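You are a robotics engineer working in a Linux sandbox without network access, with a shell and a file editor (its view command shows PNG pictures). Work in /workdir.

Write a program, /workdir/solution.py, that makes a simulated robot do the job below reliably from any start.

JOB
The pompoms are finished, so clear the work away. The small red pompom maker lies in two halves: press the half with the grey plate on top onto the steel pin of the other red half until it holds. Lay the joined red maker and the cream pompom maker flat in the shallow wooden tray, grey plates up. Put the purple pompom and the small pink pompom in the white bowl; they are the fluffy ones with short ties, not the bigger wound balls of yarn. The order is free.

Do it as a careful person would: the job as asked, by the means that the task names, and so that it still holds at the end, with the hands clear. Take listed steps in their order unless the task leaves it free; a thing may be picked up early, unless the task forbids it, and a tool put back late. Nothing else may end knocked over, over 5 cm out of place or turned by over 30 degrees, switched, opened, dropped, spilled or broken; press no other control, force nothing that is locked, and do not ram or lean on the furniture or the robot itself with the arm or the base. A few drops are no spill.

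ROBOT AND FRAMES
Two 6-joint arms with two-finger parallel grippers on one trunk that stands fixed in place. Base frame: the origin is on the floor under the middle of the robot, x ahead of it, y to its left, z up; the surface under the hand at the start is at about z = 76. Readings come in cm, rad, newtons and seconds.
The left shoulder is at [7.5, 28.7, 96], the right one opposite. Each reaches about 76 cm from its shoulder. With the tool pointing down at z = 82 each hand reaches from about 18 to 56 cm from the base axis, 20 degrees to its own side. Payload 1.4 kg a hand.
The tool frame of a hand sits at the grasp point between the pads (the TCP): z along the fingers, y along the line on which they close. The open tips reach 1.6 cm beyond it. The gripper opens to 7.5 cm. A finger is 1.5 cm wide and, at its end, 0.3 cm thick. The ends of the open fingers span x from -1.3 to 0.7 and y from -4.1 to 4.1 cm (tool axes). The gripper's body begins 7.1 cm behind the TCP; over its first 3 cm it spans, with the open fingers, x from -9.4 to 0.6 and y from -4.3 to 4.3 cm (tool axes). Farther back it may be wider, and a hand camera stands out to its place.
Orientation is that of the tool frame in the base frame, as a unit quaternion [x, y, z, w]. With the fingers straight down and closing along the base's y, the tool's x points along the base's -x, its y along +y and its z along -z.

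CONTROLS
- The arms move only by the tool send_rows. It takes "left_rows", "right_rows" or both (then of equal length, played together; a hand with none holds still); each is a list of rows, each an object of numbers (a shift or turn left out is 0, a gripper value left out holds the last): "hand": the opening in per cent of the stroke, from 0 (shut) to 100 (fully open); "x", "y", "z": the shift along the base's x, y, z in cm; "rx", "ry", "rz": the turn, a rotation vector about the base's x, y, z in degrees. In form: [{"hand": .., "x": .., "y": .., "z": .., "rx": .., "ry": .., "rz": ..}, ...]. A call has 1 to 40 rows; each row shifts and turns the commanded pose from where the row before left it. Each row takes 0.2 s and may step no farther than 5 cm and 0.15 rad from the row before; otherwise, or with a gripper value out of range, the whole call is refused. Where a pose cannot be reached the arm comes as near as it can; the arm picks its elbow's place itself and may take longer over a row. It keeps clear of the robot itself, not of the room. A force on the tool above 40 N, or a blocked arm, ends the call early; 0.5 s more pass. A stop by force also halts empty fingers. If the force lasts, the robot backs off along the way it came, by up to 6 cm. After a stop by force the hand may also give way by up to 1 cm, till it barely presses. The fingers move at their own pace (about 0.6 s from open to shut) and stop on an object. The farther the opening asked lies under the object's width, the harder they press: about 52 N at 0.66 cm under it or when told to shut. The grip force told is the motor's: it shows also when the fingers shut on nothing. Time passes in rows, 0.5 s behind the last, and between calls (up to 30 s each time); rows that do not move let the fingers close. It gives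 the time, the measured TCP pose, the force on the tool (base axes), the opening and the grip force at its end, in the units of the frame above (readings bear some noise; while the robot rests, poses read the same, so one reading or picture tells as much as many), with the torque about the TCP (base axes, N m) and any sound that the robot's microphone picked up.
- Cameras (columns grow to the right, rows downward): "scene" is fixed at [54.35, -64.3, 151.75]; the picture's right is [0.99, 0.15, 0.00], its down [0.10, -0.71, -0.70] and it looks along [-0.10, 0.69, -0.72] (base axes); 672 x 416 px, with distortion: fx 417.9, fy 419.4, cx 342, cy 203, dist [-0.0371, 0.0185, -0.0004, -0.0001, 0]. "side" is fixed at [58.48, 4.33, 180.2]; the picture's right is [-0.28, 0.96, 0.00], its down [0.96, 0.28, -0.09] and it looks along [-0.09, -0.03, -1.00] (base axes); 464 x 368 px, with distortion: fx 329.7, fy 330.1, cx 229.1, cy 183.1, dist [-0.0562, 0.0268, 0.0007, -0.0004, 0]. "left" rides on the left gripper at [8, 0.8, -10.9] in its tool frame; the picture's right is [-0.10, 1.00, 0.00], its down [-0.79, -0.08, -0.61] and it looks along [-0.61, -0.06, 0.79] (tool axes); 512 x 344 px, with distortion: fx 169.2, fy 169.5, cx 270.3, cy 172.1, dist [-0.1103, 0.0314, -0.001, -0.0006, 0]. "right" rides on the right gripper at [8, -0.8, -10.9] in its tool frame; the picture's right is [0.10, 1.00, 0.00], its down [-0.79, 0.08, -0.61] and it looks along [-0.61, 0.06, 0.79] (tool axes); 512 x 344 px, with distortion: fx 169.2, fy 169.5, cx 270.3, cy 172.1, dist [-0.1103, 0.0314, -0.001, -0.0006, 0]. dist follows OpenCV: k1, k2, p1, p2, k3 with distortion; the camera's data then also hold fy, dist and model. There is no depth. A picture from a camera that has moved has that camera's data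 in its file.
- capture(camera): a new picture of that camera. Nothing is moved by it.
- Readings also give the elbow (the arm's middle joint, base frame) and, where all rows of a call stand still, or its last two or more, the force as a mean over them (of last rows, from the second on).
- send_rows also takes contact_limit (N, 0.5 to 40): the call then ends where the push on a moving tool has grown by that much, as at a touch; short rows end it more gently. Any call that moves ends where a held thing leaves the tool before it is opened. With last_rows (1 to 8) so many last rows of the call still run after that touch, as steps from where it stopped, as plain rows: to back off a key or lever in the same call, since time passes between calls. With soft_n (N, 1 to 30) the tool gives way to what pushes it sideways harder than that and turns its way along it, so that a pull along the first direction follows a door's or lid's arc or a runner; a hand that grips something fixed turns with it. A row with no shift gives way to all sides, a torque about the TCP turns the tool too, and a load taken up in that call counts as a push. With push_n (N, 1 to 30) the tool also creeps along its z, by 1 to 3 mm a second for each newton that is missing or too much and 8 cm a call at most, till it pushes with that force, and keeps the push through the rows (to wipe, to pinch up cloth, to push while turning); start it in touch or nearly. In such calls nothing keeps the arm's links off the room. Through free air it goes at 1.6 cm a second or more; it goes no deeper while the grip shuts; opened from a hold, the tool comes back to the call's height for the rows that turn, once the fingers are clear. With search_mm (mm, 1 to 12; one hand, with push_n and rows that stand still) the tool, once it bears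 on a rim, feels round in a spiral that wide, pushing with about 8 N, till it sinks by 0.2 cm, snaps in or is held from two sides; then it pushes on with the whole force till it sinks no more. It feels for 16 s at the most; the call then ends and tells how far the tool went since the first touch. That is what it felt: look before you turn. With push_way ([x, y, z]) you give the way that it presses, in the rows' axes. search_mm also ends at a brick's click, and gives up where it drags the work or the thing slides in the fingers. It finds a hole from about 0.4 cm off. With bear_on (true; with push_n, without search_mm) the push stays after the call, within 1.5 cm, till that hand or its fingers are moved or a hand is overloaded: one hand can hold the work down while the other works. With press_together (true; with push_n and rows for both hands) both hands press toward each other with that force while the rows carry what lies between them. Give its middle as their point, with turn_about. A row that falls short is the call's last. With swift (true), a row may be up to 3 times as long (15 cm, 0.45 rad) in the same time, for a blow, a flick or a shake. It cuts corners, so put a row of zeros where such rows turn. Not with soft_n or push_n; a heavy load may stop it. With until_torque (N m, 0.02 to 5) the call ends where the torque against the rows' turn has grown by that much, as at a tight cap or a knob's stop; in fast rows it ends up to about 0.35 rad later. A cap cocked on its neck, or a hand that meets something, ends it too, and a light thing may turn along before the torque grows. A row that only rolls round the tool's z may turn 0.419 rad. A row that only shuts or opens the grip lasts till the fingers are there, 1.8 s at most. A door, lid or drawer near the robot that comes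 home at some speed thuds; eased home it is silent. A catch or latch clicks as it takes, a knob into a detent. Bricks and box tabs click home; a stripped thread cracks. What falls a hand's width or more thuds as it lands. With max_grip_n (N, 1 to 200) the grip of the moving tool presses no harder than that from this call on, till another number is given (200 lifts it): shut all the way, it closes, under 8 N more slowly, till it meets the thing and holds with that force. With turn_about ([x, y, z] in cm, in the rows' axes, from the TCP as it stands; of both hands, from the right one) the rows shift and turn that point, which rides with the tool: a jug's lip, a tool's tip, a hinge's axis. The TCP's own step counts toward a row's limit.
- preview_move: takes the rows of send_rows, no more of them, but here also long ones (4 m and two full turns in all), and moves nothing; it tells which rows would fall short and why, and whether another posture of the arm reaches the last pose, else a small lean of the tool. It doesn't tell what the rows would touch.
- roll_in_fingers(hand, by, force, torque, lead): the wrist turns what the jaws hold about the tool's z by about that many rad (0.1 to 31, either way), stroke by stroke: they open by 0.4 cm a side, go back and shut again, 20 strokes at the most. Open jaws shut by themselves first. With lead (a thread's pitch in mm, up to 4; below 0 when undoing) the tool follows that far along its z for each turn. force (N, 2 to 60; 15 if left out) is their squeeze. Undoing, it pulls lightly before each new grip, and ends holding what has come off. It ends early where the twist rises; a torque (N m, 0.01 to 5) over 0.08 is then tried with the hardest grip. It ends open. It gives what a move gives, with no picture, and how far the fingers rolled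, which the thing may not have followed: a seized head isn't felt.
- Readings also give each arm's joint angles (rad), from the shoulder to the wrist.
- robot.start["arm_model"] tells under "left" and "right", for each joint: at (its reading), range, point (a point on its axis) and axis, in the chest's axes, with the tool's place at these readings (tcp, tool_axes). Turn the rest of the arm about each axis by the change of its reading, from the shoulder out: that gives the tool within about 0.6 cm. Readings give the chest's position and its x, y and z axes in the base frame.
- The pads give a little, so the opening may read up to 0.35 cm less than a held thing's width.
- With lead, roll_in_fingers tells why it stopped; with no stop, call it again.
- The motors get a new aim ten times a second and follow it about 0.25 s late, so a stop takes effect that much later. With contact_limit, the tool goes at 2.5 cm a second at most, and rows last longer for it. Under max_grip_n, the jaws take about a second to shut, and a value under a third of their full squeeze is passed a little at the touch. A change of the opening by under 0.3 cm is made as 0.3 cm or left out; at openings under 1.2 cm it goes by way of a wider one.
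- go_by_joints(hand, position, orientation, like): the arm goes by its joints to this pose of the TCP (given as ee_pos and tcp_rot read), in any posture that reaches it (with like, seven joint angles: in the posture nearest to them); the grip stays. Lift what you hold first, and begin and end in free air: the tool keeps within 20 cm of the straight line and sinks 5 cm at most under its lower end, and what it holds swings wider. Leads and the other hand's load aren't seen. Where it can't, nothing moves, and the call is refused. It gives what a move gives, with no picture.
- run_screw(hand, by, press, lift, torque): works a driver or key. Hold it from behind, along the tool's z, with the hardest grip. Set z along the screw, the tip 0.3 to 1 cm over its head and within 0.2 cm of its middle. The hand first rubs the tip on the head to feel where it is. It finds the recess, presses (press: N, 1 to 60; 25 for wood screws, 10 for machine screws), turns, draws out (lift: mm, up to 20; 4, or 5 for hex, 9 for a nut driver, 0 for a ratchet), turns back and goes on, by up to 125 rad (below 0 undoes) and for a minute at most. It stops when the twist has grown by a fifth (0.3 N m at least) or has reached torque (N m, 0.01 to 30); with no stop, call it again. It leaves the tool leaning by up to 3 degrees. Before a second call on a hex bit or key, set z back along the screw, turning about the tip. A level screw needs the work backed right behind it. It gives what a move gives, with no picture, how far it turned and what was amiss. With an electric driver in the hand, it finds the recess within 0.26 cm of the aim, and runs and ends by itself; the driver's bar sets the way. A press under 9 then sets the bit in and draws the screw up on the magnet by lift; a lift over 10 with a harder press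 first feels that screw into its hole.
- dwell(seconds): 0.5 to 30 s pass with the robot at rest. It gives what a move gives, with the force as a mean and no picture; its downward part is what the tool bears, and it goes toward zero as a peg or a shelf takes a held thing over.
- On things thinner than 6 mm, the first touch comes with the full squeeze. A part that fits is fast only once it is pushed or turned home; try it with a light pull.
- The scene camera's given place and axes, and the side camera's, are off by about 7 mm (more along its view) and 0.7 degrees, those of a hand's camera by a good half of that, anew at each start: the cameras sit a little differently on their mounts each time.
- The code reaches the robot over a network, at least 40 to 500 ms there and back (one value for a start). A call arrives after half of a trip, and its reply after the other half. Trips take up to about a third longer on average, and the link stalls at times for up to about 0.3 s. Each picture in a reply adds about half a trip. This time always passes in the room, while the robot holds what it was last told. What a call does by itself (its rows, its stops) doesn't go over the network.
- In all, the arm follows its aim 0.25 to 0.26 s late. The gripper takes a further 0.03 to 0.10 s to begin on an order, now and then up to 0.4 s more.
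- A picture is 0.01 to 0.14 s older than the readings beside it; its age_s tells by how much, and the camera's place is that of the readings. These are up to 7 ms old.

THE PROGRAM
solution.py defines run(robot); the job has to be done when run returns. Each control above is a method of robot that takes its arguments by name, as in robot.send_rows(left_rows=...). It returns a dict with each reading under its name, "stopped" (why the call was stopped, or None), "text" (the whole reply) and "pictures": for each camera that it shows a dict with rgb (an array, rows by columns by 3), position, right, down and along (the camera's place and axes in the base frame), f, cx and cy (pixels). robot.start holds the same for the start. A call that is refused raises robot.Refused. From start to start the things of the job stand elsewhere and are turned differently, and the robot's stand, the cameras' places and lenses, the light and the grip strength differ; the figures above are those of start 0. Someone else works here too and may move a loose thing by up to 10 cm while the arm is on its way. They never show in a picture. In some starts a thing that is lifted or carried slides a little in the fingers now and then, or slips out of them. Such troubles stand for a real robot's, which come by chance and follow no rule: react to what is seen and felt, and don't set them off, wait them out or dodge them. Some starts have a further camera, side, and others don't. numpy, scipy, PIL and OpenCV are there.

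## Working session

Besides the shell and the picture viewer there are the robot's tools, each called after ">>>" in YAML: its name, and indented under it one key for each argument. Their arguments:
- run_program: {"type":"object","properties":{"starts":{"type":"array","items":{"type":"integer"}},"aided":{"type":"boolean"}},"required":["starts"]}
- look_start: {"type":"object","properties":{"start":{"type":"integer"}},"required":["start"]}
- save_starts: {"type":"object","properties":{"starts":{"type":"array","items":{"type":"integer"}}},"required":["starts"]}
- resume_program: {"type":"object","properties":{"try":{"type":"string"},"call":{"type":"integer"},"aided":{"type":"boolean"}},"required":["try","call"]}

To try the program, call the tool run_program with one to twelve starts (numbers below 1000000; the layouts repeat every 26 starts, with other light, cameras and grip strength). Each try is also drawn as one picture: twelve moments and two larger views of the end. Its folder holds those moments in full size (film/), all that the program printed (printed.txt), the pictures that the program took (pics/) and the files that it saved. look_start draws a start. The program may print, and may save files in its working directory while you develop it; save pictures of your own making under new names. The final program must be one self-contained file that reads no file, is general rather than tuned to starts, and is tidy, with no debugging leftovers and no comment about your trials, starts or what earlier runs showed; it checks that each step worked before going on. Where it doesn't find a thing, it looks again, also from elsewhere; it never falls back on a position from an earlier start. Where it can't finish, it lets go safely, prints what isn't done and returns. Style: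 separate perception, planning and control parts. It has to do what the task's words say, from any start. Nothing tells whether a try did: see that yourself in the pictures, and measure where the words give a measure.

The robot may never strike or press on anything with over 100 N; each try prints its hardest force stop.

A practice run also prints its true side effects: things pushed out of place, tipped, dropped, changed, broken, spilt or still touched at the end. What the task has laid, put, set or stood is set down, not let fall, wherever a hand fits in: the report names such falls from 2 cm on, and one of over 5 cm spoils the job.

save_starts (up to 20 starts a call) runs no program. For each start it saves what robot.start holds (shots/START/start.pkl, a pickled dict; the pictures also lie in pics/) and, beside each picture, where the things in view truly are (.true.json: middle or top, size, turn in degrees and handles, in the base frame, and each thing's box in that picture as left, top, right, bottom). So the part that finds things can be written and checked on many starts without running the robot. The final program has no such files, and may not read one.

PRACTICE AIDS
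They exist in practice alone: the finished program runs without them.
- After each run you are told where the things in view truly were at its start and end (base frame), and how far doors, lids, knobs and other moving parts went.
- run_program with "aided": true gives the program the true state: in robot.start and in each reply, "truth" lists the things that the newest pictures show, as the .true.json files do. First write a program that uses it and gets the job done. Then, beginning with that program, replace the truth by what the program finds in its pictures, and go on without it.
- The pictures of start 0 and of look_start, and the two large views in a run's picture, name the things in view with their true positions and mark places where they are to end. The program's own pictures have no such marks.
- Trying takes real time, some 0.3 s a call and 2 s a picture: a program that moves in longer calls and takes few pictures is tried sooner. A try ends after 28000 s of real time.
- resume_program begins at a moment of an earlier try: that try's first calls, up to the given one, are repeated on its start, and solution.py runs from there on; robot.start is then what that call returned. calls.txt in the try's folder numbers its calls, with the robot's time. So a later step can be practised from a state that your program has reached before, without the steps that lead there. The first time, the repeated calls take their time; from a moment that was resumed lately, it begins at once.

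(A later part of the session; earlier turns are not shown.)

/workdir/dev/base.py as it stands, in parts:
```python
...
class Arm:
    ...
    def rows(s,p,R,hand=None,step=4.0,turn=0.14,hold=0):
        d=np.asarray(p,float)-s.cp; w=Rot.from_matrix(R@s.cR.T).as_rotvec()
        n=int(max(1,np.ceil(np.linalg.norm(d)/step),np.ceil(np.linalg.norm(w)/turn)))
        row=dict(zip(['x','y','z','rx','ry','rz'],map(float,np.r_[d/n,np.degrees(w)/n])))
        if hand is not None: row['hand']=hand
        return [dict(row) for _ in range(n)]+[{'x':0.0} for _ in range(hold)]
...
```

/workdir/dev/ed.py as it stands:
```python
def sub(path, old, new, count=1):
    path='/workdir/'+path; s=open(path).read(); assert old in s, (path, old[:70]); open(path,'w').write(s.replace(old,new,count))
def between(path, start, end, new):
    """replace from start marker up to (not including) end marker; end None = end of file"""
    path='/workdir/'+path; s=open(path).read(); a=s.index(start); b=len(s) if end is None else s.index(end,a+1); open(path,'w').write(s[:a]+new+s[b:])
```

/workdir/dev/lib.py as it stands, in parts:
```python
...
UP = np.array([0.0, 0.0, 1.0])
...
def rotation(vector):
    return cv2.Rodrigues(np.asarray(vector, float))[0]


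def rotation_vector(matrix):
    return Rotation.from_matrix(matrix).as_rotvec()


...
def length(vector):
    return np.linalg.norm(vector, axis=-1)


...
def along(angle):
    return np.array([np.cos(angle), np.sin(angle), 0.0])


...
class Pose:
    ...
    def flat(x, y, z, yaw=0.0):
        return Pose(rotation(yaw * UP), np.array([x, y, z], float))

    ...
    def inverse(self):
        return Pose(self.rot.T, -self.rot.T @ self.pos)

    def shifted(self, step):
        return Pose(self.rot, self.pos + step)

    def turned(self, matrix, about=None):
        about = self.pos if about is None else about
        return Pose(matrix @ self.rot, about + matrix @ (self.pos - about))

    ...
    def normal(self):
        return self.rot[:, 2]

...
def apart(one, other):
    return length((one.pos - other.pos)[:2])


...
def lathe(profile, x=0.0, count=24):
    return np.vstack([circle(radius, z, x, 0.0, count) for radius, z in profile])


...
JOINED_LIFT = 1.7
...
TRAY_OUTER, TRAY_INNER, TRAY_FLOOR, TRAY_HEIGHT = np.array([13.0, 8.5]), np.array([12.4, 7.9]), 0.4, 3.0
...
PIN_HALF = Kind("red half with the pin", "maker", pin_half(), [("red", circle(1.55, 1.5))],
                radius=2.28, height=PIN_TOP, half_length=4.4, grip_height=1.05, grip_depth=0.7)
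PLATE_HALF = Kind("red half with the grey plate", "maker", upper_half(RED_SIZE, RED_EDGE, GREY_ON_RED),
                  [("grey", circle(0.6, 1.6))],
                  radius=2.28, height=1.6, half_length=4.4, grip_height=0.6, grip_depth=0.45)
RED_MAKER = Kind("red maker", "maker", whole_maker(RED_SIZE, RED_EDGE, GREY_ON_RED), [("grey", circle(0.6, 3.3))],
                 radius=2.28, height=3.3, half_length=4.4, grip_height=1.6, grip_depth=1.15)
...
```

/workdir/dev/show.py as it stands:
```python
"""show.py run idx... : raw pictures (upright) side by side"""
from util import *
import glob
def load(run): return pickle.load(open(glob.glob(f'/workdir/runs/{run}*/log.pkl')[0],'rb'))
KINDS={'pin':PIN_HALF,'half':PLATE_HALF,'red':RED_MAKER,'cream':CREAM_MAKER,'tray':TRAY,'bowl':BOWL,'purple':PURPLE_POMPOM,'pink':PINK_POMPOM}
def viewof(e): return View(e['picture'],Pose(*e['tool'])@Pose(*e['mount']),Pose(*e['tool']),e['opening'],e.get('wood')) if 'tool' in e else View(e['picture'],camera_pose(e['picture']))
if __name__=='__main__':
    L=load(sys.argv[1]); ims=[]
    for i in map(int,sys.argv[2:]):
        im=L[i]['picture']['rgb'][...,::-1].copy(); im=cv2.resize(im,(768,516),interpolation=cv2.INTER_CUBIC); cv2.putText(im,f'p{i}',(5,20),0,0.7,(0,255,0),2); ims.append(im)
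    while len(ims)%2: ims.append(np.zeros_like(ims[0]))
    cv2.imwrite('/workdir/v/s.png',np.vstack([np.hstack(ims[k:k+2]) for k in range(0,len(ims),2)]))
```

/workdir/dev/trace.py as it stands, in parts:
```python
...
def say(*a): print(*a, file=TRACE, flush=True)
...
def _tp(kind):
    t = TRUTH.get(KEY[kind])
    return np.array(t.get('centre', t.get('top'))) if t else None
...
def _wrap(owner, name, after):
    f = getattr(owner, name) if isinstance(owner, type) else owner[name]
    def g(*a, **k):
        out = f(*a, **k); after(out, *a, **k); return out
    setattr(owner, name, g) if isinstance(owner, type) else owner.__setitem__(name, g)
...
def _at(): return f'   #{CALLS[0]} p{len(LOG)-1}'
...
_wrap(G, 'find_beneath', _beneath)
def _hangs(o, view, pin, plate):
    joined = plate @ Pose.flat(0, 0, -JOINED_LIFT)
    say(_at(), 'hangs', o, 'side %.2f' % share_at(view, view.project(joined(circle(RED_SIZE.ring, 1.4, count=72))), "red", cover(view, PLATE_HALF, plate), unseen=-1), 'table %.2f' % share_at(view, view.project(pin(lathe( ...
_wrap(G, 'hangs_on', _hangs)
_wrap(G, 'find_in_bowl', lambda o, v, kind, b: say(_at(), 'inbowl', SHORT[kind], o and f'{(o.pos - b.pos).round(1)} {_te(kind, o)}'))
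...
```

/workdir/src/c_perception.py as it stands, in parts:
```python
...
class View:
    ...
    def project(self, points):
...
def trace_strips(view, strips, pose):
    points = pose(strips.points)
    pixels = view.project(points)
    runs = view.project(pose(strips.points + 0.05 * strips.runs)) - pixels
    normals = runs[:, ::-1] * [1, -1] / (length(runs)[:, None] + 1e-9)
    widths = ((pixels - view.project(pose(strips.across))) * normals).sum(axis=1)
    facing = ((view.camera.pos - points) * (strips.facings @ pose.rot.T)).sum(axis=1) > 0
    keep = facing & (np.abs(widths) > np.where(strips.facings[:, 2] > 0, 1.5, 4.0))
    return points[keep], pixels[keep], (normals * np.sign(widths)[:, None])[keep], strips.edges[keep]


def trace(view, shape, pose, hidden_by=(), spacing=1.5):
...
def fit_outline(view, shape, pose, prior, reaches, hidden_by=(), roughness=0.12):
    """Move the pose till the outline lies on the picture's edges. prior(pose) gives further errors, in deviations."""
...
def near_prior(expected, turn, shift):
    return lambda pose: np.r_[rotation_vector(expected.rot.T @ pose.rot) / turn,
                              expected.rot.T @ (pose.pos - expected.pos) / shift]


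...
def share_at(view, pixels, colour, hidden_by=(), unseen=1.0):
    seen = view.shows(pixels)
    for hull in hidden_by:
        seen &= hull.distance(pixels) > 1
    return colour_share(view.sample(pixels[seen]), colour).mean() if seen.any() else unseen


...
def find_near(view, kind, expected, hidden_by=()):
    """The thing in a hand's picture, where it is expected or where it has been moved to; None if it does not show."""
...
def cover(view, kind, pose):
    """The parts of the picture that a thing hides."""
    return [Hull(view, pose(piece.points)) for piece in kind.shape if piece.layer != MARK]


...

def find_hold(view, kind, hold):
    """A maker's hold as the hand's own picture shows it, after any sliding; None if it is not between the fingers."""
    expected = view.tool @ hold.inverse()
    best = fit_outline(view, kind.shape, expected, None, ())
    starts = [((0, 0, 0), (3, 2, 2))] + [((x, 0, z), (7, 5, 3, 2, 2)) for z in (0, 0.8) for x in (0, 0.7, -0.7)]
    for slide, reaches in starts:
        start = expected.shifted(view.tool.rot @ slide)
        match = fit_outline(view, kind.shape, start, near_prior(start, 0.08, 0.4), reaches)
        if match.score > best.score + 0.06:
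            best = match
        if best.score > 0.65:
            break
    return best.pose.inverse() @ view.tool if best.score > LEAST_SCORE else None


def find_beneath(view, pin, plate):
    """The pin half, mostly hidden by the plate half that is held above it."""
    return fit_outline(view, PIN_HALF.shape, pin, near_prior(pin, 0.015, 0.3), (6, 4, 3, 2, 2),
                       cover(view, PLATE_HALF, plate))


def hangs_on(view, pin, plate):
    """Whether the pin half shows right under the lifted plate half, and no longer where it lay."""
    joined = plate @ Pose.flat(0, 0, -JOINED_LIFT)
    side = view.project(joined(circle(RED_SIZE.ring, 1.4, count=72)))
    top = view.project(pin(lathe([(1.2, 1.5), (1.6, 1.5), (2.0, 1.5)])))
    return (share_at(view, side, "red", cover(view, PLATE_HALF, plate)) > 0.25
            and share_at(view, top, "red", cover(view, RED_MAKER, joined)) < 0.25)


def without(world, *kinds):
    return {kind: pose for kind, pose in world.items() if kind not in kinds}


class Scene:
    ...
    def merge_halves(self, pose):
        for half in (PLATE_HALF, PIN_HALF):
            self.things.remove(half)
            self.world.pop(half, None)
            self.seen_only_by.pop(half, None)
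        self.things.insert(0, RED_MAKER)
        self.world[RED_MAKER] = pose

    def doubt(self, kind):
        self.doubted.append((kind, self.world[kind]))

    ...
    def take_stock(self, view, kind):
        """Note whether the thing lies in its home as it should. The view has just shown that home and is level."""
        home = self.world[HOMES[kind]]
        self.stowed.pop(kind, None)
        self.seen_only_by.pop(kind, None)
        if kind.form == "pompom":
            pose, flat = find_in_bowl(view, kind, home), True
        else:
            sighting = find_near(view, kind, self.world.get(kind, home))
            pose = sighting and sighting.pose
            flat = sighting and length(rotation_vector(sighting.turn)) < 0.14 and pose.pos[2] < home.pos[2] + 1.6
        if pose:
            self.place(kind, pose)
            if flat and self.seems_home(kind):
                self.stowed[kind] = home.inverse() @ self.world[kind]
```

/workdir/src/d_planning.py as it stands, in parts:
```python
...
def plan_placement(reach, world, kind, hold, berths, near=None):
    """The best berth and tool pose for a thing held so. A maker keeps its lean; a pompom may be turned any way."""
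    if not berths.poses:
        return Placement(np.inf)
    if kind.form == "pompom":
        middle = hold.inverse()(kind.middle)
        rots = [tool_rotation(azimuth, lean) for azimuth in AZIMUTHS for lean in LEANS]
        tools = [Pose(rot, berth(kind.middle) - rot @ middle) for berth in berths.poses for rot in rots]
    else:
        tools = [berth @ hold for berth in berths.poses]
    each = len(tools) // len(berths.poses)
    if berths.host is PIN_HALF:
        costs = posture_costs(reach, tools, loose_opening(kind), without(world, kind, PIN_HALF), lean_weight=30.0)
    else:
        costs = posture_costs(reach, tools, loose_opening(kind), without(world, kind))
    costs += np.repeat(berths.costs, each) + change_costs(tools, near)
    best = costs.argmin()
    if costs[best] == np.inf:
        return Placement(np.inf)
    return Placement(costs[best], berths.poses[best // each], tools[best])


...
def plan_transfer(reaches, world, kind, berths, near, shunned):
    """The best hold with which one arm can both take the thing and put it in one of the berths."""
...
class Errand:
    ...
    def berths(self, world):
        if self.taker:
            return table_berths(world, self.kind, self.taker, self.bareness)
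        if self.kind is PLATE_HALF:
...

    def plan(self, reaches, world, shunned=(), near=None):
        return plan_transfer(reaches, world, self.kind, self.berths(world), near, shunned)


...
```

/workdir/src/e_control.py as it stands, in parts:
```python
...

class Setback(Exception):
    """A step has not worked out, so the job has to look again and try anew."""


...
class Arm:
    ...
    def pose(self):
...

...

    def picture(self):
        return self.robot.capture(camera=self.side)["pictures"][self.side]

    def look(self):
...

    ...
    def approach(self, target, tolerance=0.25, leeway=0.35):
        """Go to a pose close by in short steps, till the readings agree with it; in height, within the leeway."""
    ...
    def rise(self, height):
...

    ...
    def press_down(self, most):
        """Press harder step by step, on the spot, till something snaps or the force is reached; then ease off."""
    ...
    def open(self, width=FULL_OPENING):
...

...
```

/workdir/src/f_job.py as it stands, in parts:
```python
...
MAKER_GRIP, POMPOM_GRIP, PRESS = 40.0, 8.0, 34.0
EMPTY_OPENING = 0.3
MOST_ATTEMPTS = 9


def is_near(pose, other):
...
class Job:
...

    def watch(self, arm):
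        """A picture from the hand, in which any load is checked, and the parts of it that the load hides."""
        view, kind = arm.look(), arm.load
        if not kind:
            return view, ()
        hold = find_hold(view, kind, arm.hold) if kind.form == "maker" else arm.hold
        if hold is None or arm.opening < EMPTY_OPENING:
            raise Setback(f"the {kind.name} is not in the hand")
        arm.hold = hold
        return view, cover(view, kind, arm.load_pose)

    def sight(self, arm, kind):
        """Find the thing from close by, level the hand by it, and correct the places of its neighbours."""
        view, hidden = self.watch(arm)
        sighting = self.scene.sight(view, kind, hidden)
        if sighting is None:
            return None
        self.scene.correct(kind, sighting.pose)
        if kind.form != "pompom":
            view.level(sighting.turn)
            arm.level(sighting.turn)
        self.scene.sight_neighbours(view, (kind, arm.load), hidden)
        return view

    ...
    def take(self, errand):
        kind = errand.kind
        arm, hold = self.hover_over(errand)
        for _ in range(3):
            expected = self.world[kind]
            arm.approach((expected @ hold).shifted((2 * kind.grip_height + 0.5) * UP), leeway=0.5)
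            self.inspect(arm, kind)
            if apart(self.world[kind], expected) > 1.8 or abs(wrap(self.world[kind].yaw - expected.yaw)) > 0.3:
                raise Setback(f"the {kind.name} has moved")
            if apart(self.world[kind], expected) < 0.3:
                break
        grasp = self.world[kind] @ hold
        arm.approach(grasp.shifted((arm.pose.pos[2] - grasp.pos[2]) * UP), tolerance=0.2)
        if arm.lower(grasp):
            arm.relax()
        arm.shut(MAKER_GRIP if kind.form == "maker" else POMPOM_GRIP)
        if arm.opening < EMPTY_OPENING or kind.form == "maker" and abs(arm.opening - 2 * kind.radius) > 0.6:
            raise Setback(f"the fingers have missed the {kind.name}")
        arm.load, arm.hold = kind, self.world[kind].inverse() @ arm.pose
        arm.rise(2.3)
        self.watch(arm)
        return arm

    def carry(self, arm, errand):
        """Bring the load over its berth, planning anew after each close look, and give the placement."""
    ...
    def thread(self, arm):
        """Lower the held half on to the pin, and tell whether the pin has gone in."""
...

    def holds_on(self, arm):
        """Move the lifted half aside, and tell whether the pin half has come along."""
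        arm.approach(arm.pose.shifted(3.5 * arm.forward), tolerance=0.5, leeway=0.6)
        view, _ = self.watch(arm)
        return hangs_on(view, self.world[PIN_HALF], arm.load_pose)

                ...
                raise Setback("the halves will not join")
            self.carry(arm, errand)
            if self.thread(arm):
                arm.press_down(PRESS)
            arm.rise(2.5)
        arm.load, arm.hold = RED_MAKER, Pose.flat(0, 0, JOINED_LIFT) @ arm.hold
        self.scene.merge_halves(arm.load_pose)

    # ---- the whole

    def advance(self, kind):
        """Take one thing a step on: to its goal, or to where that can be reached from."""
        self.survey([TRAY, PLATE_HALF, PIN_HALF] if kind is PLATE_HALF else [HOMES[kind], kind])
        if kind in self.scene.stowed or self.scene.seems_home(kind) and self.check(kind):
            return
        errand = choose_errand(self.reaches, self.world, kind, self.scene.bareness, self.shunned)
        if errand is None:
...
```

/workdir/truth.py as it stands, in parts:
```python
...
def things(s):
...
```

View /workdir/v/s.png

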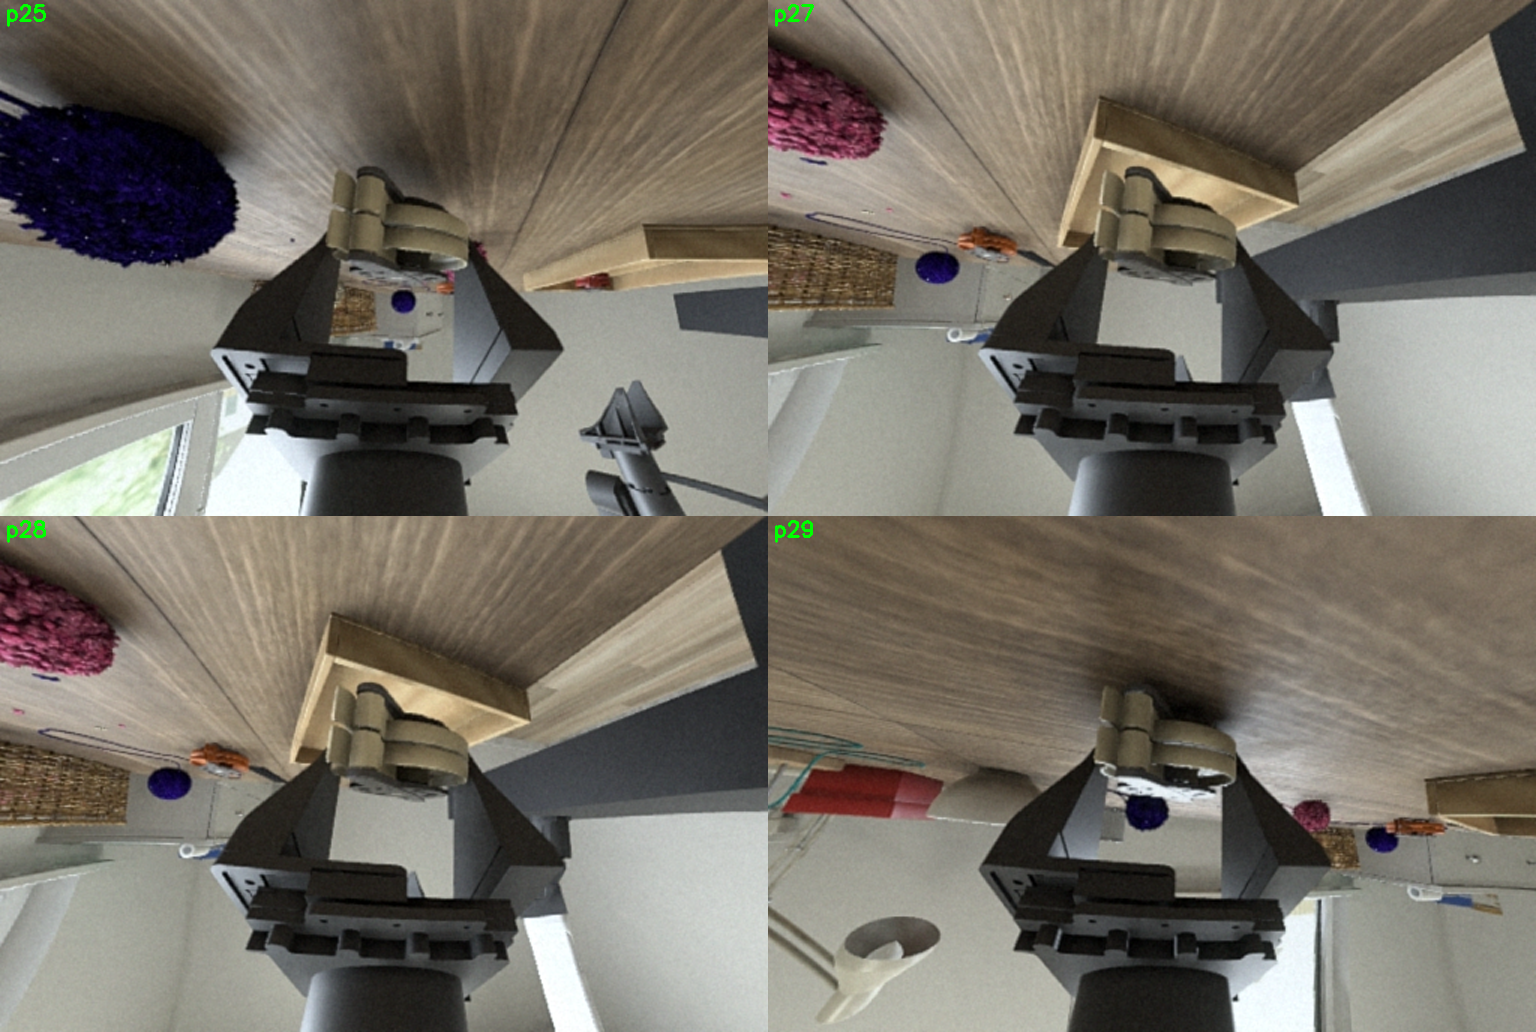

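```bash
cd /workdir/dev && python3 - <<'EOF'
from ed import *
P='src/c_perception.py'
between(P,'def find_hold(','def find_beneath','''def find_hold(view, kind, hold):
    """A maker's hold as the hand's own picture shows it. A slide counts only where it fits clearly better."""
    expected = view.tool @ hold.inverse()
    best = max(fit_outline(view, kind.shape, expected, near_prior(expected, 0.08, 0.4), reaches).score for reaches in [()])
    return hold


''')
between(P,'def find_hold(','def find_beneath','''def find_hold(view, kind, hold):
    """A maker's hold as the hand's own picture shows it. A slide counts only where it fits clearly better."""
    expected = view.tool @ hold.inverse()
    best = fit_outline(view, kind.shape, expected, None, ())
    slides = [view.tool.rot @ [x, 0, z] for z in (0, 0.8) for x in (0, 0.7, -0.7)] + [-1.5 * UP]
    for slide, reaches, gain in [(0.0, (3, 2, 2), 0.06)] + [(slide, (7, 5, 3, 2, 2), 0.15) for slide in slides]:
        start = expected.shifted(slide)
        match = fit_outline(view, kind.shape, start, near_prior(start, 0.08, 0.4), reaches)
        if match.score > max(best.score + gain, 0.45):
            best = match
        if best.score > 0.65:
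            break
    return best.pose.inverse() @ view.tool


''')
between(P,'def hangs_on(','def without(','''def hangs_on(view, pin, plate, snapped):
    """Whether the pin half has come along with the lifted plate half: it is gone, and has snapped or lies nowhere."""
    hidden_by = cover(view, RED_MAKER, plate @ Pose.flat(0, 0, -JOINED_LIFT))
    top = view.project(pin(lathe([(1.2, 1.5), (1.6, 1.5), (2.0, 1.5)])))
    return share_at(view, top, "red", hidden_by) < 0.25 and (snapped or not find_near(view, PIN_HALF, pin, hidden_by))


def is_stacked(world):
    return apart(world[PLATE_HALF], world[PIN_HALF]) < 4.0


''')
sub(P,'''    def doubt(self, kind):''','''    def part_halves(self, pose):
        """The red maker has turned out to be the plate half alone."""
        self.things[:1] = [PLATE_HALF, PIN_HALF]
        self.world.pop(RED_MAKER, None)
        self.world[PLATE_HALF] = pose

    def doubt(self, kind):''')
sub(P,'''            flat = sighting and length(rotation_vector(sighting.turn)) < 0.14 and pose.pos[2] < home.pos[2] + 1.6
        if pose:
''','''            flat = sighting and length(rotation_vector(sighting.turn)) < 0.14 and pose.pos[2] < home.pos[2] + 1.6
        if pose and kind is RED_MAKER and pose.pos[2] < home.pos[2] - 0.7:
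            self.part_halves(pose.shifted(JOINED_LIFT * UP))
        elif pose:
''')
sub(P,'''    keep = facing & (np.abs(widths)''','''    eye, local = pose.inverse()(view.camera.pos), strips.points
    at_rim = local + (eye - local) * (TRAY_HEIGHT - local[:, 2:]) / max(eye[2] - TRAY_FLOOR, 1.0)
    behind_wall = (local[:, 2] == TRAY_FLOOR) & (np.abs(at_rim[:, :2]) > TRAY_INNER).any(axis=1)
    keep = facing & ~behind_wall & (np.abs(widths)''')
D='src/d_planning.py'
sub(D,'lean_weight=30.0','lean_weight=80.0')
sub(D,'''        return plan_transfer(reaches, world, self.kind, self.berths(world), near, shunned)''','''        others = without(world, PIN_HALF) if self.kind is PLATE_HALF and is_stacked(world) else world
        return plan_transfer(reaches, others, self.kind, self.berths(world), near, shunned)''')
J='src/f_job.py'
between(J,'    def watch(self','    def sight(self','''    def watch(self, arm):
        """A picture from the hand, in which any load is checked, and the parts of it that the load hides."""
        view, kind = arm.look(), arm.load
        if not kind:
            return view, ()
        if not arm.grips(kind):
            raise Setback(f"the {kind.name} is not in the hand")
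        if kind.form == "maker":
            arm.hold = find_hold(view, kind, arm.hold)
        return view, cover(view, kind, arm.load_pose)

''')
sub(J,'''        if arm.opening < EMPTY_OPENING or kind.form == "maker" and abs(arm.opening - 2 * kind.radius) > 0.6:''','''        if not arm.grips(kind):''')
sub(J,'''EMPTY_OPENING = 0.3
''','')
sub('src/e_control.py','''class Setback(''','''EMPTY_OPENING = 0.3


class Setback(''')
sub('src/e_control.py','''    def picture(self):''','''    def grips(self, kind):
        """Whether the shut fingers stand as far apart as this thing keeps them."""
        return abs(self.opening - 2 * kind.radius) < 0.6 if kind.form == "maker" else self.opening > EMPTY_OPENING

    def picture(self):''')
between(J,'    def holds_on(self','    # ---- the whole','''    def holds_on(self, arm, snapped):
        """Move the lifted half aside, and tell whether the pin half has come along."""
        arm.approach(arm.pose.shifted(3.5 * arm.forward), tolerance=0.5, leeway=0.6)
        view, _ = self.watch(arm)
        return hangs_on(view, self.world[PIN_HALF], arm.load_pose, snapped)

    def join(self, arm, errand):
        """Press the held half on to the pin half till they stay together when lifted."""
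        joined = is_stacked(self.world) and self.holds_on(arm, False)
        for _ in range(3):
            if not joined:
                self.carry(arm, errand)
                snapped = self.thread(arm) and arm.press_down(PRESS)
                arm.rise(2.5)
                joined = self.holds_on(arm, snapped)
        if not joined:
            raise Setback("the halves will not join")
        arm.load, arm.hold = RED_MAKER, Pose.flat(0, 0, JOINED_LIFT) @ arm.hold
        self.scene.merge_halves(arm.load_pose)

''')
between('dev/trace.py','def _hangs(',"_wrap(G, 'hangs_on'",'''def _hangs(o, view, pin, plate, snapped):
    joined = plate @ Pose.flat(0, 0, -JOINED_LIFT)
    say(_at(), 'hangs', o, 'table %.2f' % share_at(view, view.project(pin(lathe([(1.2, 1.5), (1.6, 1.5), (2.0, 1.5)]))), "red", cover(view, RED_MAKER, joined), unseen=-1), 'true', (_tp(PLATE_HALF) - _tp(PIN_HALF)) if 'pin' in TRUTH and 'half' in TRUTH else None)
''')
EOF
./build.sh dev/trace.py; python3 names.py
cat > t31.py <<'EOF'
"""host benchmark: perturbed expected pose for tray/bowl close looks"""
from show import *
import glob,re,time
rng=np.random.default_rng(1); k=sys.argv[1]; kind=KINDS[k]; rows=[]; t0=time.time()
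for run in sorted(sum([glob.glob('/workdir/runs/'+p) for p in sys.argv[2:]],[])):
    L=pickle.load(open(run+'/log.pkl','rb')); seen=set()
    for line in open(run+'/trace.txt'):
        m=re.match(r'\s+#\d+ p(\d+) see '+k+r' (NONE|\d\.\d+ s\S+ \[(.*?)\])',line)
        if not m or int(m[1]) in seen: continue
        i=int(m[1]); seen.add(i); e=L[i]
        if not e['load']: continue
        v=viewof(e); ex=Pose(*e['world'][k]); hid=cover(v,KINDS[e['load']],v.tool@Pose(*e['hold']).inverse())
        ref=find_near(v,kind,ex,hid); out=[]
        for n in range(3):
            a=rng.uniform(0,6.28); p=ex.shifted([3,3,9][n]*along(a)+rng.uniform(-1,1)*UP).turned(rotation(rng.normal(0,0.05)*UP))
            s=find_near(v,kind,p,hid); out.append('NONE' if s is None else f'{s.score:.2f}'+('' if ref is None or length(s.pose.pos-ref.pose.pos)<1 else f'!{length(s.pose.pos-ref.pose.pos):.1f}'))
        lean=np.degrees(np.arccos(-v.tool.rot[2,2])); rows.append(out)
        if ref is None or ref.score<0.7 or any('!' in o or o=='NONE' for o in out): print(run[14:],i,e['load'],'lean %.0f'%lean,ref and round(ref.score,2),out,flush=True)
print(len(rows),'bad',[sum('!' in r[n] or r[n]=='NONE' for r in rows) for n in range(3)],'time',time.time()-t0)
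EOF
python3 t31.py tray '01[37]*'
```

```text
undefined []
unused []
unused methods []
long lines []
013_start12 26 cream lean 47 0.7 ['0.83!2.5', '0.81!2.5', '0.80!2.5']
017_start19 26 cream lean 41 0.79 ['0.78', '0.79', '0.64!7.6']
017_start19 27 cream lean 40 0.6 ['0.60', '0.60', '0.60']
017_start20 28 cream lean 35 0.92 ['0.91', '0.91', '0.56!1.5']
28 bad [1, 1, 3] time 93.00196146965027
```

```bash
cd /workdir && wc -l src/*.py solution.py && ls runs | tail -12 && cat src/f_job.py
```

```text
    93 src/a_geometry.py
   213 src/b_shapes.py
   654 src/c_perception.py
   410 src/d_planning.py
   196 src/e_control.py
   320 src/f_job.py
  1989 solution.py
  3875 total
013_start15
013_start16
013_start9
014_start13
015_start13
016_start13
017_start10
017_start13
017_start17
017_start18
017_start19
017_start20


# ========================================================================================================= the job

MAKER_GRIP, POMPOM_GRIP, PRESS = 40.0, 8.0, 34.0
MOST_ATTEMPTS = 9


def is_near(pose, other):
    return length(pose.pos - other.pos) < 3.0 and length(rotation_vector(pose.rot @ other.rot.T)) < 0.3


class Job:
    def __init__(self, robot):
        self.robot = robot
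        self.arms = {side: Arm(robot, side) for side in SIDES}
        self.reaches = {side: arm.reach for side, arm in self.arms.items()}
        self.cameras = [name for name in ("scene", "side") if name in robot.start["pictures"]]
        self.scene = Scene([reach.base for reach in self.reaches.values()])
        self.world = self.scene.world
        self.attempts = Counter()
        self.grasp, self.shunned = None, []

    def use(self, side):
        """The arm of this side, with the other one out of its way."""
        for other in SIDES:
            if other != side:
                self.arms[other].park(self.world)
        return self.arms.get(side)

    # ---- looking

    def survey(self, needed):
        """Look over the table with the arms out of the way; seek with the hands what is needed and does not show."""
        self.use(None)
        missing = self.scene.survey({name: self.robot.capture(camera=name)["pictures"][name] for name in self.cameras})
        for kind in needed:
            if kind in missing:
                self.seek(kind)

    def visit(self, place):
        side, tool = plan_look(self.reaches, self.world, place)
        arm = self.use(side)
        arm.travel(tool, self.world)
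        return arm

    def seek(self, kind):
        """Look for a thing in its home, where it last was, and then all over the table."""
        if kind in HOMES and self.check(kind):
            return
        for place in ([self.world[kind].pos] if kind in self.world else []) + LOOKOUTS:
            if self.scene.discover(self.visit(place).look(), kind):
                return
        if kind is not PIN_HALF:
            raise Setback(f"the {kind.name} is not to be seen")
        self.scene.place(PIN_HALF, self.world[PLATE_HALF])

    def watch(self, arm):
        """A picture from the hand, in which any load is checked, and the parts of it that the load hides."""
        view, kind = arm.look(), arm.load
        if not kind:
            return view, ()
        if not arm.grips(kind):
            raise Setback(f"the {kind.name} is not in the hand")
        if kind.form == "maker":
            arm.hold = find_hold(view, kind, arm.hold)
        return view, cover(view, kind, arm.load_pose)

    def sight(self, arm, kind):
        """Find the thing from close by, level the hand by it, and correct the places of its neighbours."""
        view, hidden = self.watch(arm)
        sighting = self.scene.sight(view, kind, hidden)
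        if sighting is None:
            return None
        self.scene.correct(kind, sighting.pose)
        if kind.form != "pompom":
            view.level(sighting.turn)
            arm.level(sighting.turn)
        self.scene.sight_neighbours(view, (kind, arm.load), hidden)
        return view

    def inspect(self, arm, kind):
        """The view in which the hand has found the thing; if need be, from a step back."""
        view, spot = self.sight(arm, kind), arm.pose
        if view is None:
            arm.travel(spot.shifted(3.0 * UP - 7.0 * arm.forward), self.world)
            view = self.sight(arm, kind)
            if view is None:
                self.scene.doubt(kind)
                raise Setback(f"the {kind.name} is not where it was seen")
            arm.travel(spot, self.world)
        return view

    def check(self, *kinds):
        """Look down into the home of these things, and tell whether they all lie there as they should."""
        home = HOMES[kinds[0]]
        view = self.inspect(self.visit(self.world[home].pos), home)
        for kind in kinds:
            self.scene.take_stock(view, kind)
        return all(kind in self.scene.stowed for kind in kinds)

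    # ---- taking and putting

    def hover_over(self, errand):
        """Bring a hand over the thing, planning anew after each close look till it is where the plan wants it."""
        kind, arm = errand.kind, None
        for _ in range(5):
            transfer = errand.plan(self.reaches, self.world, self.shunned, arm and arm.pose.shifted(-HOVER * UP))
            if transfer.side is None:
                break
            self.grasp = self.world[kind] @ transfer.hold
            hover = self.grasp.shifted(HOVER * UP)
            if arm is self.arms[transfer.side] and is_near(arm.pose, hover):
                return arm, transfer.hold
            arm = self.use(transfer.side)
            arm.open()
            arm.travel(hover, self.world)
            self.inspect(arm, kind)
        raise Setback(f"there is no good way to take the {kind.name}")

    def take(self, errand):
        kind = errand.kind
        arm, hold = self.hover_over(errand)
        for _ in range(3):
            expected = self.world[kind]
            arm.approach((expected @ hold).shifted((2 * kind.grip_height + 0.5) * UP), leeway=0.5)
            self.inspect(arm, kind)
            if apart(self.world[kind], expected) > 1.8 or abs(wrap(self.world[kind].yaw - expected.yaw)) > 0.3:
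                raise Setback(f"the {kind.name} has moved")
            if apart(self.world[kind], expected) < 0.3:
                break
        grasp = self.world[kind] @ hold
        arm.approach(grasp.shifted((arm.pose.pos[2] - grasp.pos[2]) * UP), tolerance=0.2)
        if arm.lower(grasp):
            arm.relax()
        arm.shut(MAKER_GRIP if kind.form == "maker" else POMPOM_GRIP)
        if not arm.grips(kind):
            raise Setback(f"the fingers have missed the {kind.name}")
        arm.load, arm.hold = kind, self.world[kind].inverse() @ arm.pose
        arm.rise(2.3)
        self.watch(arm)
        return arm

    def carry(self, arm, errand):
        """Bring the load over its berth, planning anew after each close look, and give the placement."""
        for visit in range(5):
            berths = errand.berths(self.world)
            placement = plan_placement(arm.reach, self.world, arm.load, arm.hold, berths, arm.pose if visit else None)
            if placement.tool is None:
                break
            top = self.world[berths.host](berths.host.height * UP)[2] if berths.host else TABLE_Z
            hover = placement.tool.shifted((top + 1.8 - placement.berth.pos[2]) * UP)
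            if berths.host is PIN_HALF:
                hover = hover.shifted(3.5 * np.cross(hover.rot[:, 1], UP))
            if visit and is_near(arm.pose, hover):
                return placement
            arm.travel(hover, self.world)
            if berths.host:
                self.inspect(arm, berths.host)
            else:
                self.watch(arm)
        raise Setback(f"there is no good way to put the {arm.load.name} down")

    def let_go(self, arm):
        kind, pose = arm.load, arm.load_pose
        self.scene.place(kind, Pose.flat(*(pose(kind.middle) - kind.middle), pose.yaw))
        arm.relax()
        arm.open(loose_opening(kind))
        arm.rise(HOVER)
        arm.open()

    def put(self, arm, errand):
        """Set the load down in its berth. A maker is lowered till it is borne, and not left on anything higher."""
        for _ in range(3):
            berth = self.carry(arm, errand)
            tool, hold = berth.tool, arm.hold
            above = tool.shifted((arm.pose.pos[2] - tool.pos[2]) * UP)
            arm.approach(above, tolerance=0.35)
            arm.lower(tool.shifted(1.5 * UP), step=0.8)
            if errand.kind.form == "maker":
                self.watch(arm)
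                tool = tool @ hold.inverse() @ arm.hold
            arm.lower(tool.shifted(-1.5 * (errand.kind.form == "maker") * UP))
            if errand.taker or arm.pose.pos[2] < tool.pos[2] + (1.2 if errand.kind.form == "maker" else 2.5):
                return self.let_go(arm)
            arm.rise(above.pos[2] - arm.pose.pos[2])
        raise Setback(f"something is in the way of the {errand.kind.name}")

    # ---- joining

    def measure_join(self, arm):
        """Where the held half is in the frame of the pin half beneath it; None if that does not show there."""
        view, _ = self.watch(arm)
        match = find_beneath(view, self.world[PIN_HALF], arm.load_pose)
        if match.score < 0.45:
            return None
        self.world[PIN_HALF] = match.pose
        return match.pose.inverse() @ arm.load_pose

    def over_pin(self, arm, height):
        """The tool pose that has the held half in line with the pin half, so high above it."""
        pin = self.world[PIN_HALF]
        yaw = np.pi * round(wrap(arm.load_pose.yaw - pin.yaw) / np.pi)
        return pin @ Pose.flat(0, 0, height, yaw) @ arm.hold

    def thread(self, arm):
        """Lower the held half on to the pin, and tell whether the pin has gone in."""
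        arm.approach(self.over_pin(arm, PIN_TOP + 1.5), tolerance=0.2, leeway=0.5)
        arm.lower(self.over_pin(arm, PIN_TOP + 0.4))
        for _ in range(5):
            place = self.measure_join(arm)
            if place is None:
                return False
            if length(place.pos[:2]) < 0.12:
                break
            arm.approach(self.over_pin(arm, PIN_TOP + 0.4), tolerance=0.08, leeway=0.3)
        arm.lower(self.over_pin(arm, JOINED_LIFT - 1.5), step=0.2)
        return (self.world[PIN_HALF].inverse() @ arm.load_pose).pos[2] < JOINED_LIFT + 0.2

    def holds_on(self, arm, snapped):
        """Move the lifted half aside, and tell whether the pin half has come along."""
        arm.approach(arm.pose.shifted(3.5 * arm.forward), tolerance=0.5, leeway=0.6)
        view, _ = self.watch(arm)
        return hangs_on(view, self.world[PIN_HALF], arm.load_pose, snapped)

    def join(self, arm, errand):
        """Press the held half on to the pin half till they stay together when lifted."""
        joined = is_stacked(self.world) and self.holds_on(arm, False)
        for _ in range(3):
            if not joined:
                self.carry(arm, errand)
                snapped = self.thread(arm) and arm.press_down(PRESS)
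                arm.rise(2.5)
                joined = self.holds_on(arm, snapped)
        if not joined:
            raise Setback("the halves will not join")
        arm.load, arm.hold = RED_MAKER, Pose.flat(0, 0, JOINED_LIFT) @ arm.hold
        self.scene.merge_halves(arm.load_pose)

    # ---- the whole

    def advance(self, kind):
        """Take one thing a step on: to its goal, or to where that can be reached from."""
        self.survey([TRAY, PLATE_HALF, PIN_HALF] if kind is PLATE_HALF else [HOMES[kind], kind])
        if kind in self.scene.stowed or self.scene.seems_home(kind) and self.check(kind):
            return
        errand = choose_errand(self.reaches, self.world, kind, self.scene.bareness, self.shunned)
        if errand is None:
            self.scene.doubt(kind)
            raise Setback(f"the {kind.name} is out of reach")
        arm = self.take(errand)
        if errand.kind is PLATE_HALF and not errand.taker:
            self.join(arm, errand)
            errand = choose_onward(self.reaches, arm.side, self.world, RED_MAKER, arm.hold, self.scene.bareness)
        self.put(arm, errand)
        if not errand.taker and not self.check(errand.kind):
            raise Setback(f"the {errand.kind.name} does not lie in the {HOMES[errand.kind].name}")

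    def recover(self, arm):
        """Set down what the hand still holds, and lift it clear."""
        with suppress(Setback):
            if arm.load:
                self.watch(arm)
                self.put(arm, Errand(arm.load, arm.reach, self.scene.bareness))
        with suppress(Setback):
            if arm.load and arm.opening > EMPTY_OPENING:
                arm.lower(arm.pose.shifted((TABLE_Z - 1.0 - arm.load_pose.pos[2]) * UP), step=0.6)
            if arm.load:
                self.let_go(arm)
        with suppress(Setback):
            arm.relax()
            if arm.pose.pos[2] < TABLE_Z + HOVER:
                arm.open(min(FULL_OPENING, arm.opening + 2.0))
                arm.rise(HOVER)
            arm.open()

    def attempt(self, step, *arguments):
        """Run a step. After a setback, free the hands and shun the grasp that led to it."""
        self.grasp = None
        try:
            step(*arguments)
        except Setback as setback:
            print(f"Looking again: {setback}.")
            self.shunned += [self.grasp] if self.grasp else []
            for arm in self.arms.values():
                self.recover(arm)

    def review(self):
        """Look whether all that was put away still lies there."""
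        self.survey([])
        for home in (TRAY, BOWL):
            if self.scene.contents(home):
                self.check(*self.scene.contents(home))

    def open_tasks(self):
        return [kind for kind in self.scene.loose if kind is not PIN_HALF and self.attempts[kind] < MOST_ATTEMPTS]

    def work(self):
        while self.open_tasks():
            kind = self.open_tasks()[0]
            self.attempts[kind] += 1
            self.attempt(self.advance, kind)
            if not self.open_tasks():
                self.attempt(self.review)
        self.attempt(self.use, None)

    def report(self):
        for kind in self.scene.loose:
            if kind is PLATE_HALF:
                print("Not done: the red halves are not joined and not in the tray.")
            elif kind in HOMES:
                print(f"Not done: the {kind.name} is not in the {HOMES[kind].name}.")
        if not self.scene.loose:
            print("Done: both makers lie in the tray and both pompoms in the bowl.")


def run(robot):
    job = Job(robot)
    job.work()
    job.report()
```

```bash
cd /workdir && cat src/e_control.py
```

```text
# ========================================================================================================= control

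EMPTY_OPENING = 0.3


class Setback(Exception):
    """A step has not worked out, so the job has to look again and try anew."""


class OutOfReach(Setback):
    """The arm has not got as far as it was told to."""


def steps_between(start, goal, stride):
    shift, turn = goal.pos - start.pos, rotation_vector(goal.rot @ start.rot.T)
    count = 1 + int(max(length(shift) / stride, length(turn) / 0.13))
    return [start.turned(rotation(turn * step / count)).shifted(shift * step / count) for step in range(1, count + 1)]


def row_between(start, goal):
    step = np.r_[goal.pos - start.pos, np.degrees(rotation_vector(goal.rot @ start.rot.T))]
    return dict(zip(("x", "y", "z", "rx", "ry", "rz"), step.tolist()))


class Arm:
    """One arm. Its joints are soft, so it is steered by its readings; its camera shows how far these are tilted.

    The aim is the commanded pose as the robot has it. Pose and command are turned by the skew that the camera shows.
    """

    def __init__(self, robot, side):
        self.robot, self.side = robot, side
        self.reach = Reach(robot.start, side)
        self.reading = robot.start
        self.skew = np.eye(3)
        self.aim = self.pose
        picture = robot.start["pictures"].get(side) or self.picture()
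        self.mount = find_mount(picture, self.pose, self.opening)
        self.wood = View(picture, self.pose @ self.mount, self.pose, self.opening).wood
        self.rest = self.reach.pose(24.0, 0.75 * np.sign(self.reach.base[1]), TABLE_Z + 22, 0.3)
        self.load, self.hold = None, None

    @property
    def pose(self):
        rot = Rotation.from_quat(self.reading[f"{self.side}_tcp_rot"]).as_matrix()
        return Pose(self.skew @ rot, np.array(self.reading[f"{self.side}_ee_pos"], float))

    @property
    def command(self):
        return self.aim.turned(self.skew)

    @property
    def lag(self):
        return self.pose.pos - self.aim.pos

    @property
    def push(self):
        """How far the aim lies under the hand, less what the joints' friction adds to that far out."""
        return self.lag[2] - 0.6 * self.reach.sag(self.pose.pos)

    @property
    def opening(self):
        return self.reading[f"{self.side}_grip_width"]

    @property
    def force(self):
        return np.array(self.reading[f"{self.side}_contact_force"], float)

    @property
    def load_pose(self):
        return self.pose @ self.hold.inverse()

    @property
    def forward(self):
        """The level direction in which the camera looks."""
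        return np.cross(self.pose.rot[:, 1], UP)

    def grips(self, kind):
        """Whether the shut fingers stand as far apart as this thing keeps them."""
        return abs(self.opening - 2 * kind.radius) < 0.6 if kind.form == "maker" else self.opening > EMPTY_OPENING

    def picture(self):
        return self.robot.capture(camera=self.side)["pictures"][self.side]

    def look(self):
        return View(self.picture(), self.pose @ self.mount, self.pose, self.opening, self.wood)

    def level(self, turn):
        """Take the tool to be turned so much from where it was thought to be."""
        self.skew = turn @ self.skew
        self.reach.pitches.append(rotation_vector(self.skew) @ self.reach.pitch_axis(self.pose.pos))

    def send(self, rows, **options):
        try:
            self.reading = self.robot.send_rows(**{f"{self.side}_rows": rows}, **options)
        except self.robot.Refused as refusal:
            raise Setback(f"a move of the {self.side} arm was refused: {refusal}") from refusal
        if self.reading["stopped"]:
            self.aim = self.pose.turned(self.skew.T)
            raise Setback(f"the {self.side} arm was stopped: {self.reading['stopped']}")
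        if "out of reach" in self.reading["text"]:
            self.aim_anew()
            raise OutOfReach(f"the {self.side} arm has fallen short")

    def aim_anew(self):
        """After a row has fallen short, the commanded pose is not known. Set it to where the hand is."""
        self.aim = self.pose.turned(self.skew.T)
        position, orientation, joints = (self.reading[f"{self.side}_{name}"]
                                         for name in ("ee_pos", "tcp_rot", "joint angles"))
        with suppress(self.robot.Refused):
            self.reading = self.robot.go_by_joints(hand=self.side, position=position, orientation=orientation,
                                                   like=joints)

    def follow(self, poses, stride):
        aims = [self.aim]
        for pose in poses:
            aims += steps_between(aims[-1], self.reach.confine(pose.turned(self.skew.T)), stride)
        for first in range(0, len(aims) - 1, 40):
            part = aims[first:first + 41]
            self.send([row_between(*pair) for pair in zip(part, part[1:])])
            self.aim = part[-1]

    def nudge(self, shift, turn=(0.0, 0.0, 0.0)):
        self.follow([self.command.turned(rotation(turn)).shifted(shift)], stride=1.2)

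    def relax(self):
        """Bring the command to where the hand is, so that it no longer presses on anything."""
        self.follow([self.pose], stride=1.2)

    def miss(self, target):
        return target.pos - self.pose.pos, rotation_vector(target.rot @ self.pose.rot.T)

    def approach(self, target, tolerance=0.25, leeway=0.35):
        """Go to a pose close by in short steps, till the readings agree with it; in height, within the leeway."""
        for _ in range(9 + int(length(target.pos - self.pose.pos))):
            shift, turn = self.miss(target)
            shift[2] *= abs(shift[2]) > leeway
            if length(shift) < tolerance and length(turn) < 0.02:
                break
            self.nudge(shift * min(0.85, 2.0 / length(shift)), 0.8 * turn)
            if self.push > 2.3 or self.lag[2] < -4.5 or length(self.lag[:2]) > 3.0:
                self.relax()
                raise Setback(f"the {self.side} arm does not follow")

    def rise(self, height):
        goal = self.pose.pos[2] + height
        for _ in range(3):
            if self.pose.pos[2] < goal - 0.3 and self.lag[2] > -3.0:
                self.nudge((goal - self.pose.pos[2] + max(self.lag[2] + 0.6, 0.0)) * UP)

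    def lower(self, target, step=0.3):
        """Sink to the target in short steps that hold the course; tell whether something bore the hand before that."""
        for _ in range(20 + int(2 * length(target.pos - self.pose.pos) / step)):
            shift, turn = self.miss(target)
            if shift[2] > -0.05:
                return False
            if self.push > 1.6:
                break
            steering = 0.5 * (self.push < 0.9)
            down = np.clip(-shift[2], 0.15, step) + 0.4 * max(-self.lag[2], 0.0)
            self.nudge(np.r_[steering * shift[:2].clip(-0.4, 0.4), -down], steering * turn)
        return True

    def press_down(self, most):
        """Press harder step by step, on the spot, till something snaps or the force is reached; then ease off."""
        spot, snapped = self.pose, False
        with suppress(Setback):
            while not snapped and length(self.force) < most and self.lag[2] < 12:
                shift, turn = self.miss(spot)
                self.nudge(np.r_[0.7 * shift[:2], -0.5], 0.7 * turn)
                snapped = "snap" in self.reading["text"]
        self.relax()
        return snapped

    def travel(self, goal, world):
        """Swing over to the goal, clear of all things but no higher than that takes, and let the arm settle."""
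        self.skew = self.reach.skew(goal.pos)
        points = hand_points(self.opening)
        if self.load:
            points = np.vstack([points, self.hold.inverse()(body_points(self.load))])
        route = plan_route(self.reach, self.pose, goal, points, without(world, self.load), 2.3 if self.load else 4.0)
        self.follow(route + 5 * route[-1:], stride=2.2)

    def park(self, world):
        if apart(self.pose, self.rest) > 4:
            self.travel(self.rest, world)

    def open(self, width=FULL_OPENING):
        self.load, self.hold = None, None
        if self.opening < width - 0.2:
            self.send([{"hand": 100 * width / FULL_OPENING}], max_grip_n=200)

    def shut(self, force):
        self.send([{"hand": 0}, {"x": 0.0}, {"x": 0.0}], max_grip_n=force)
```

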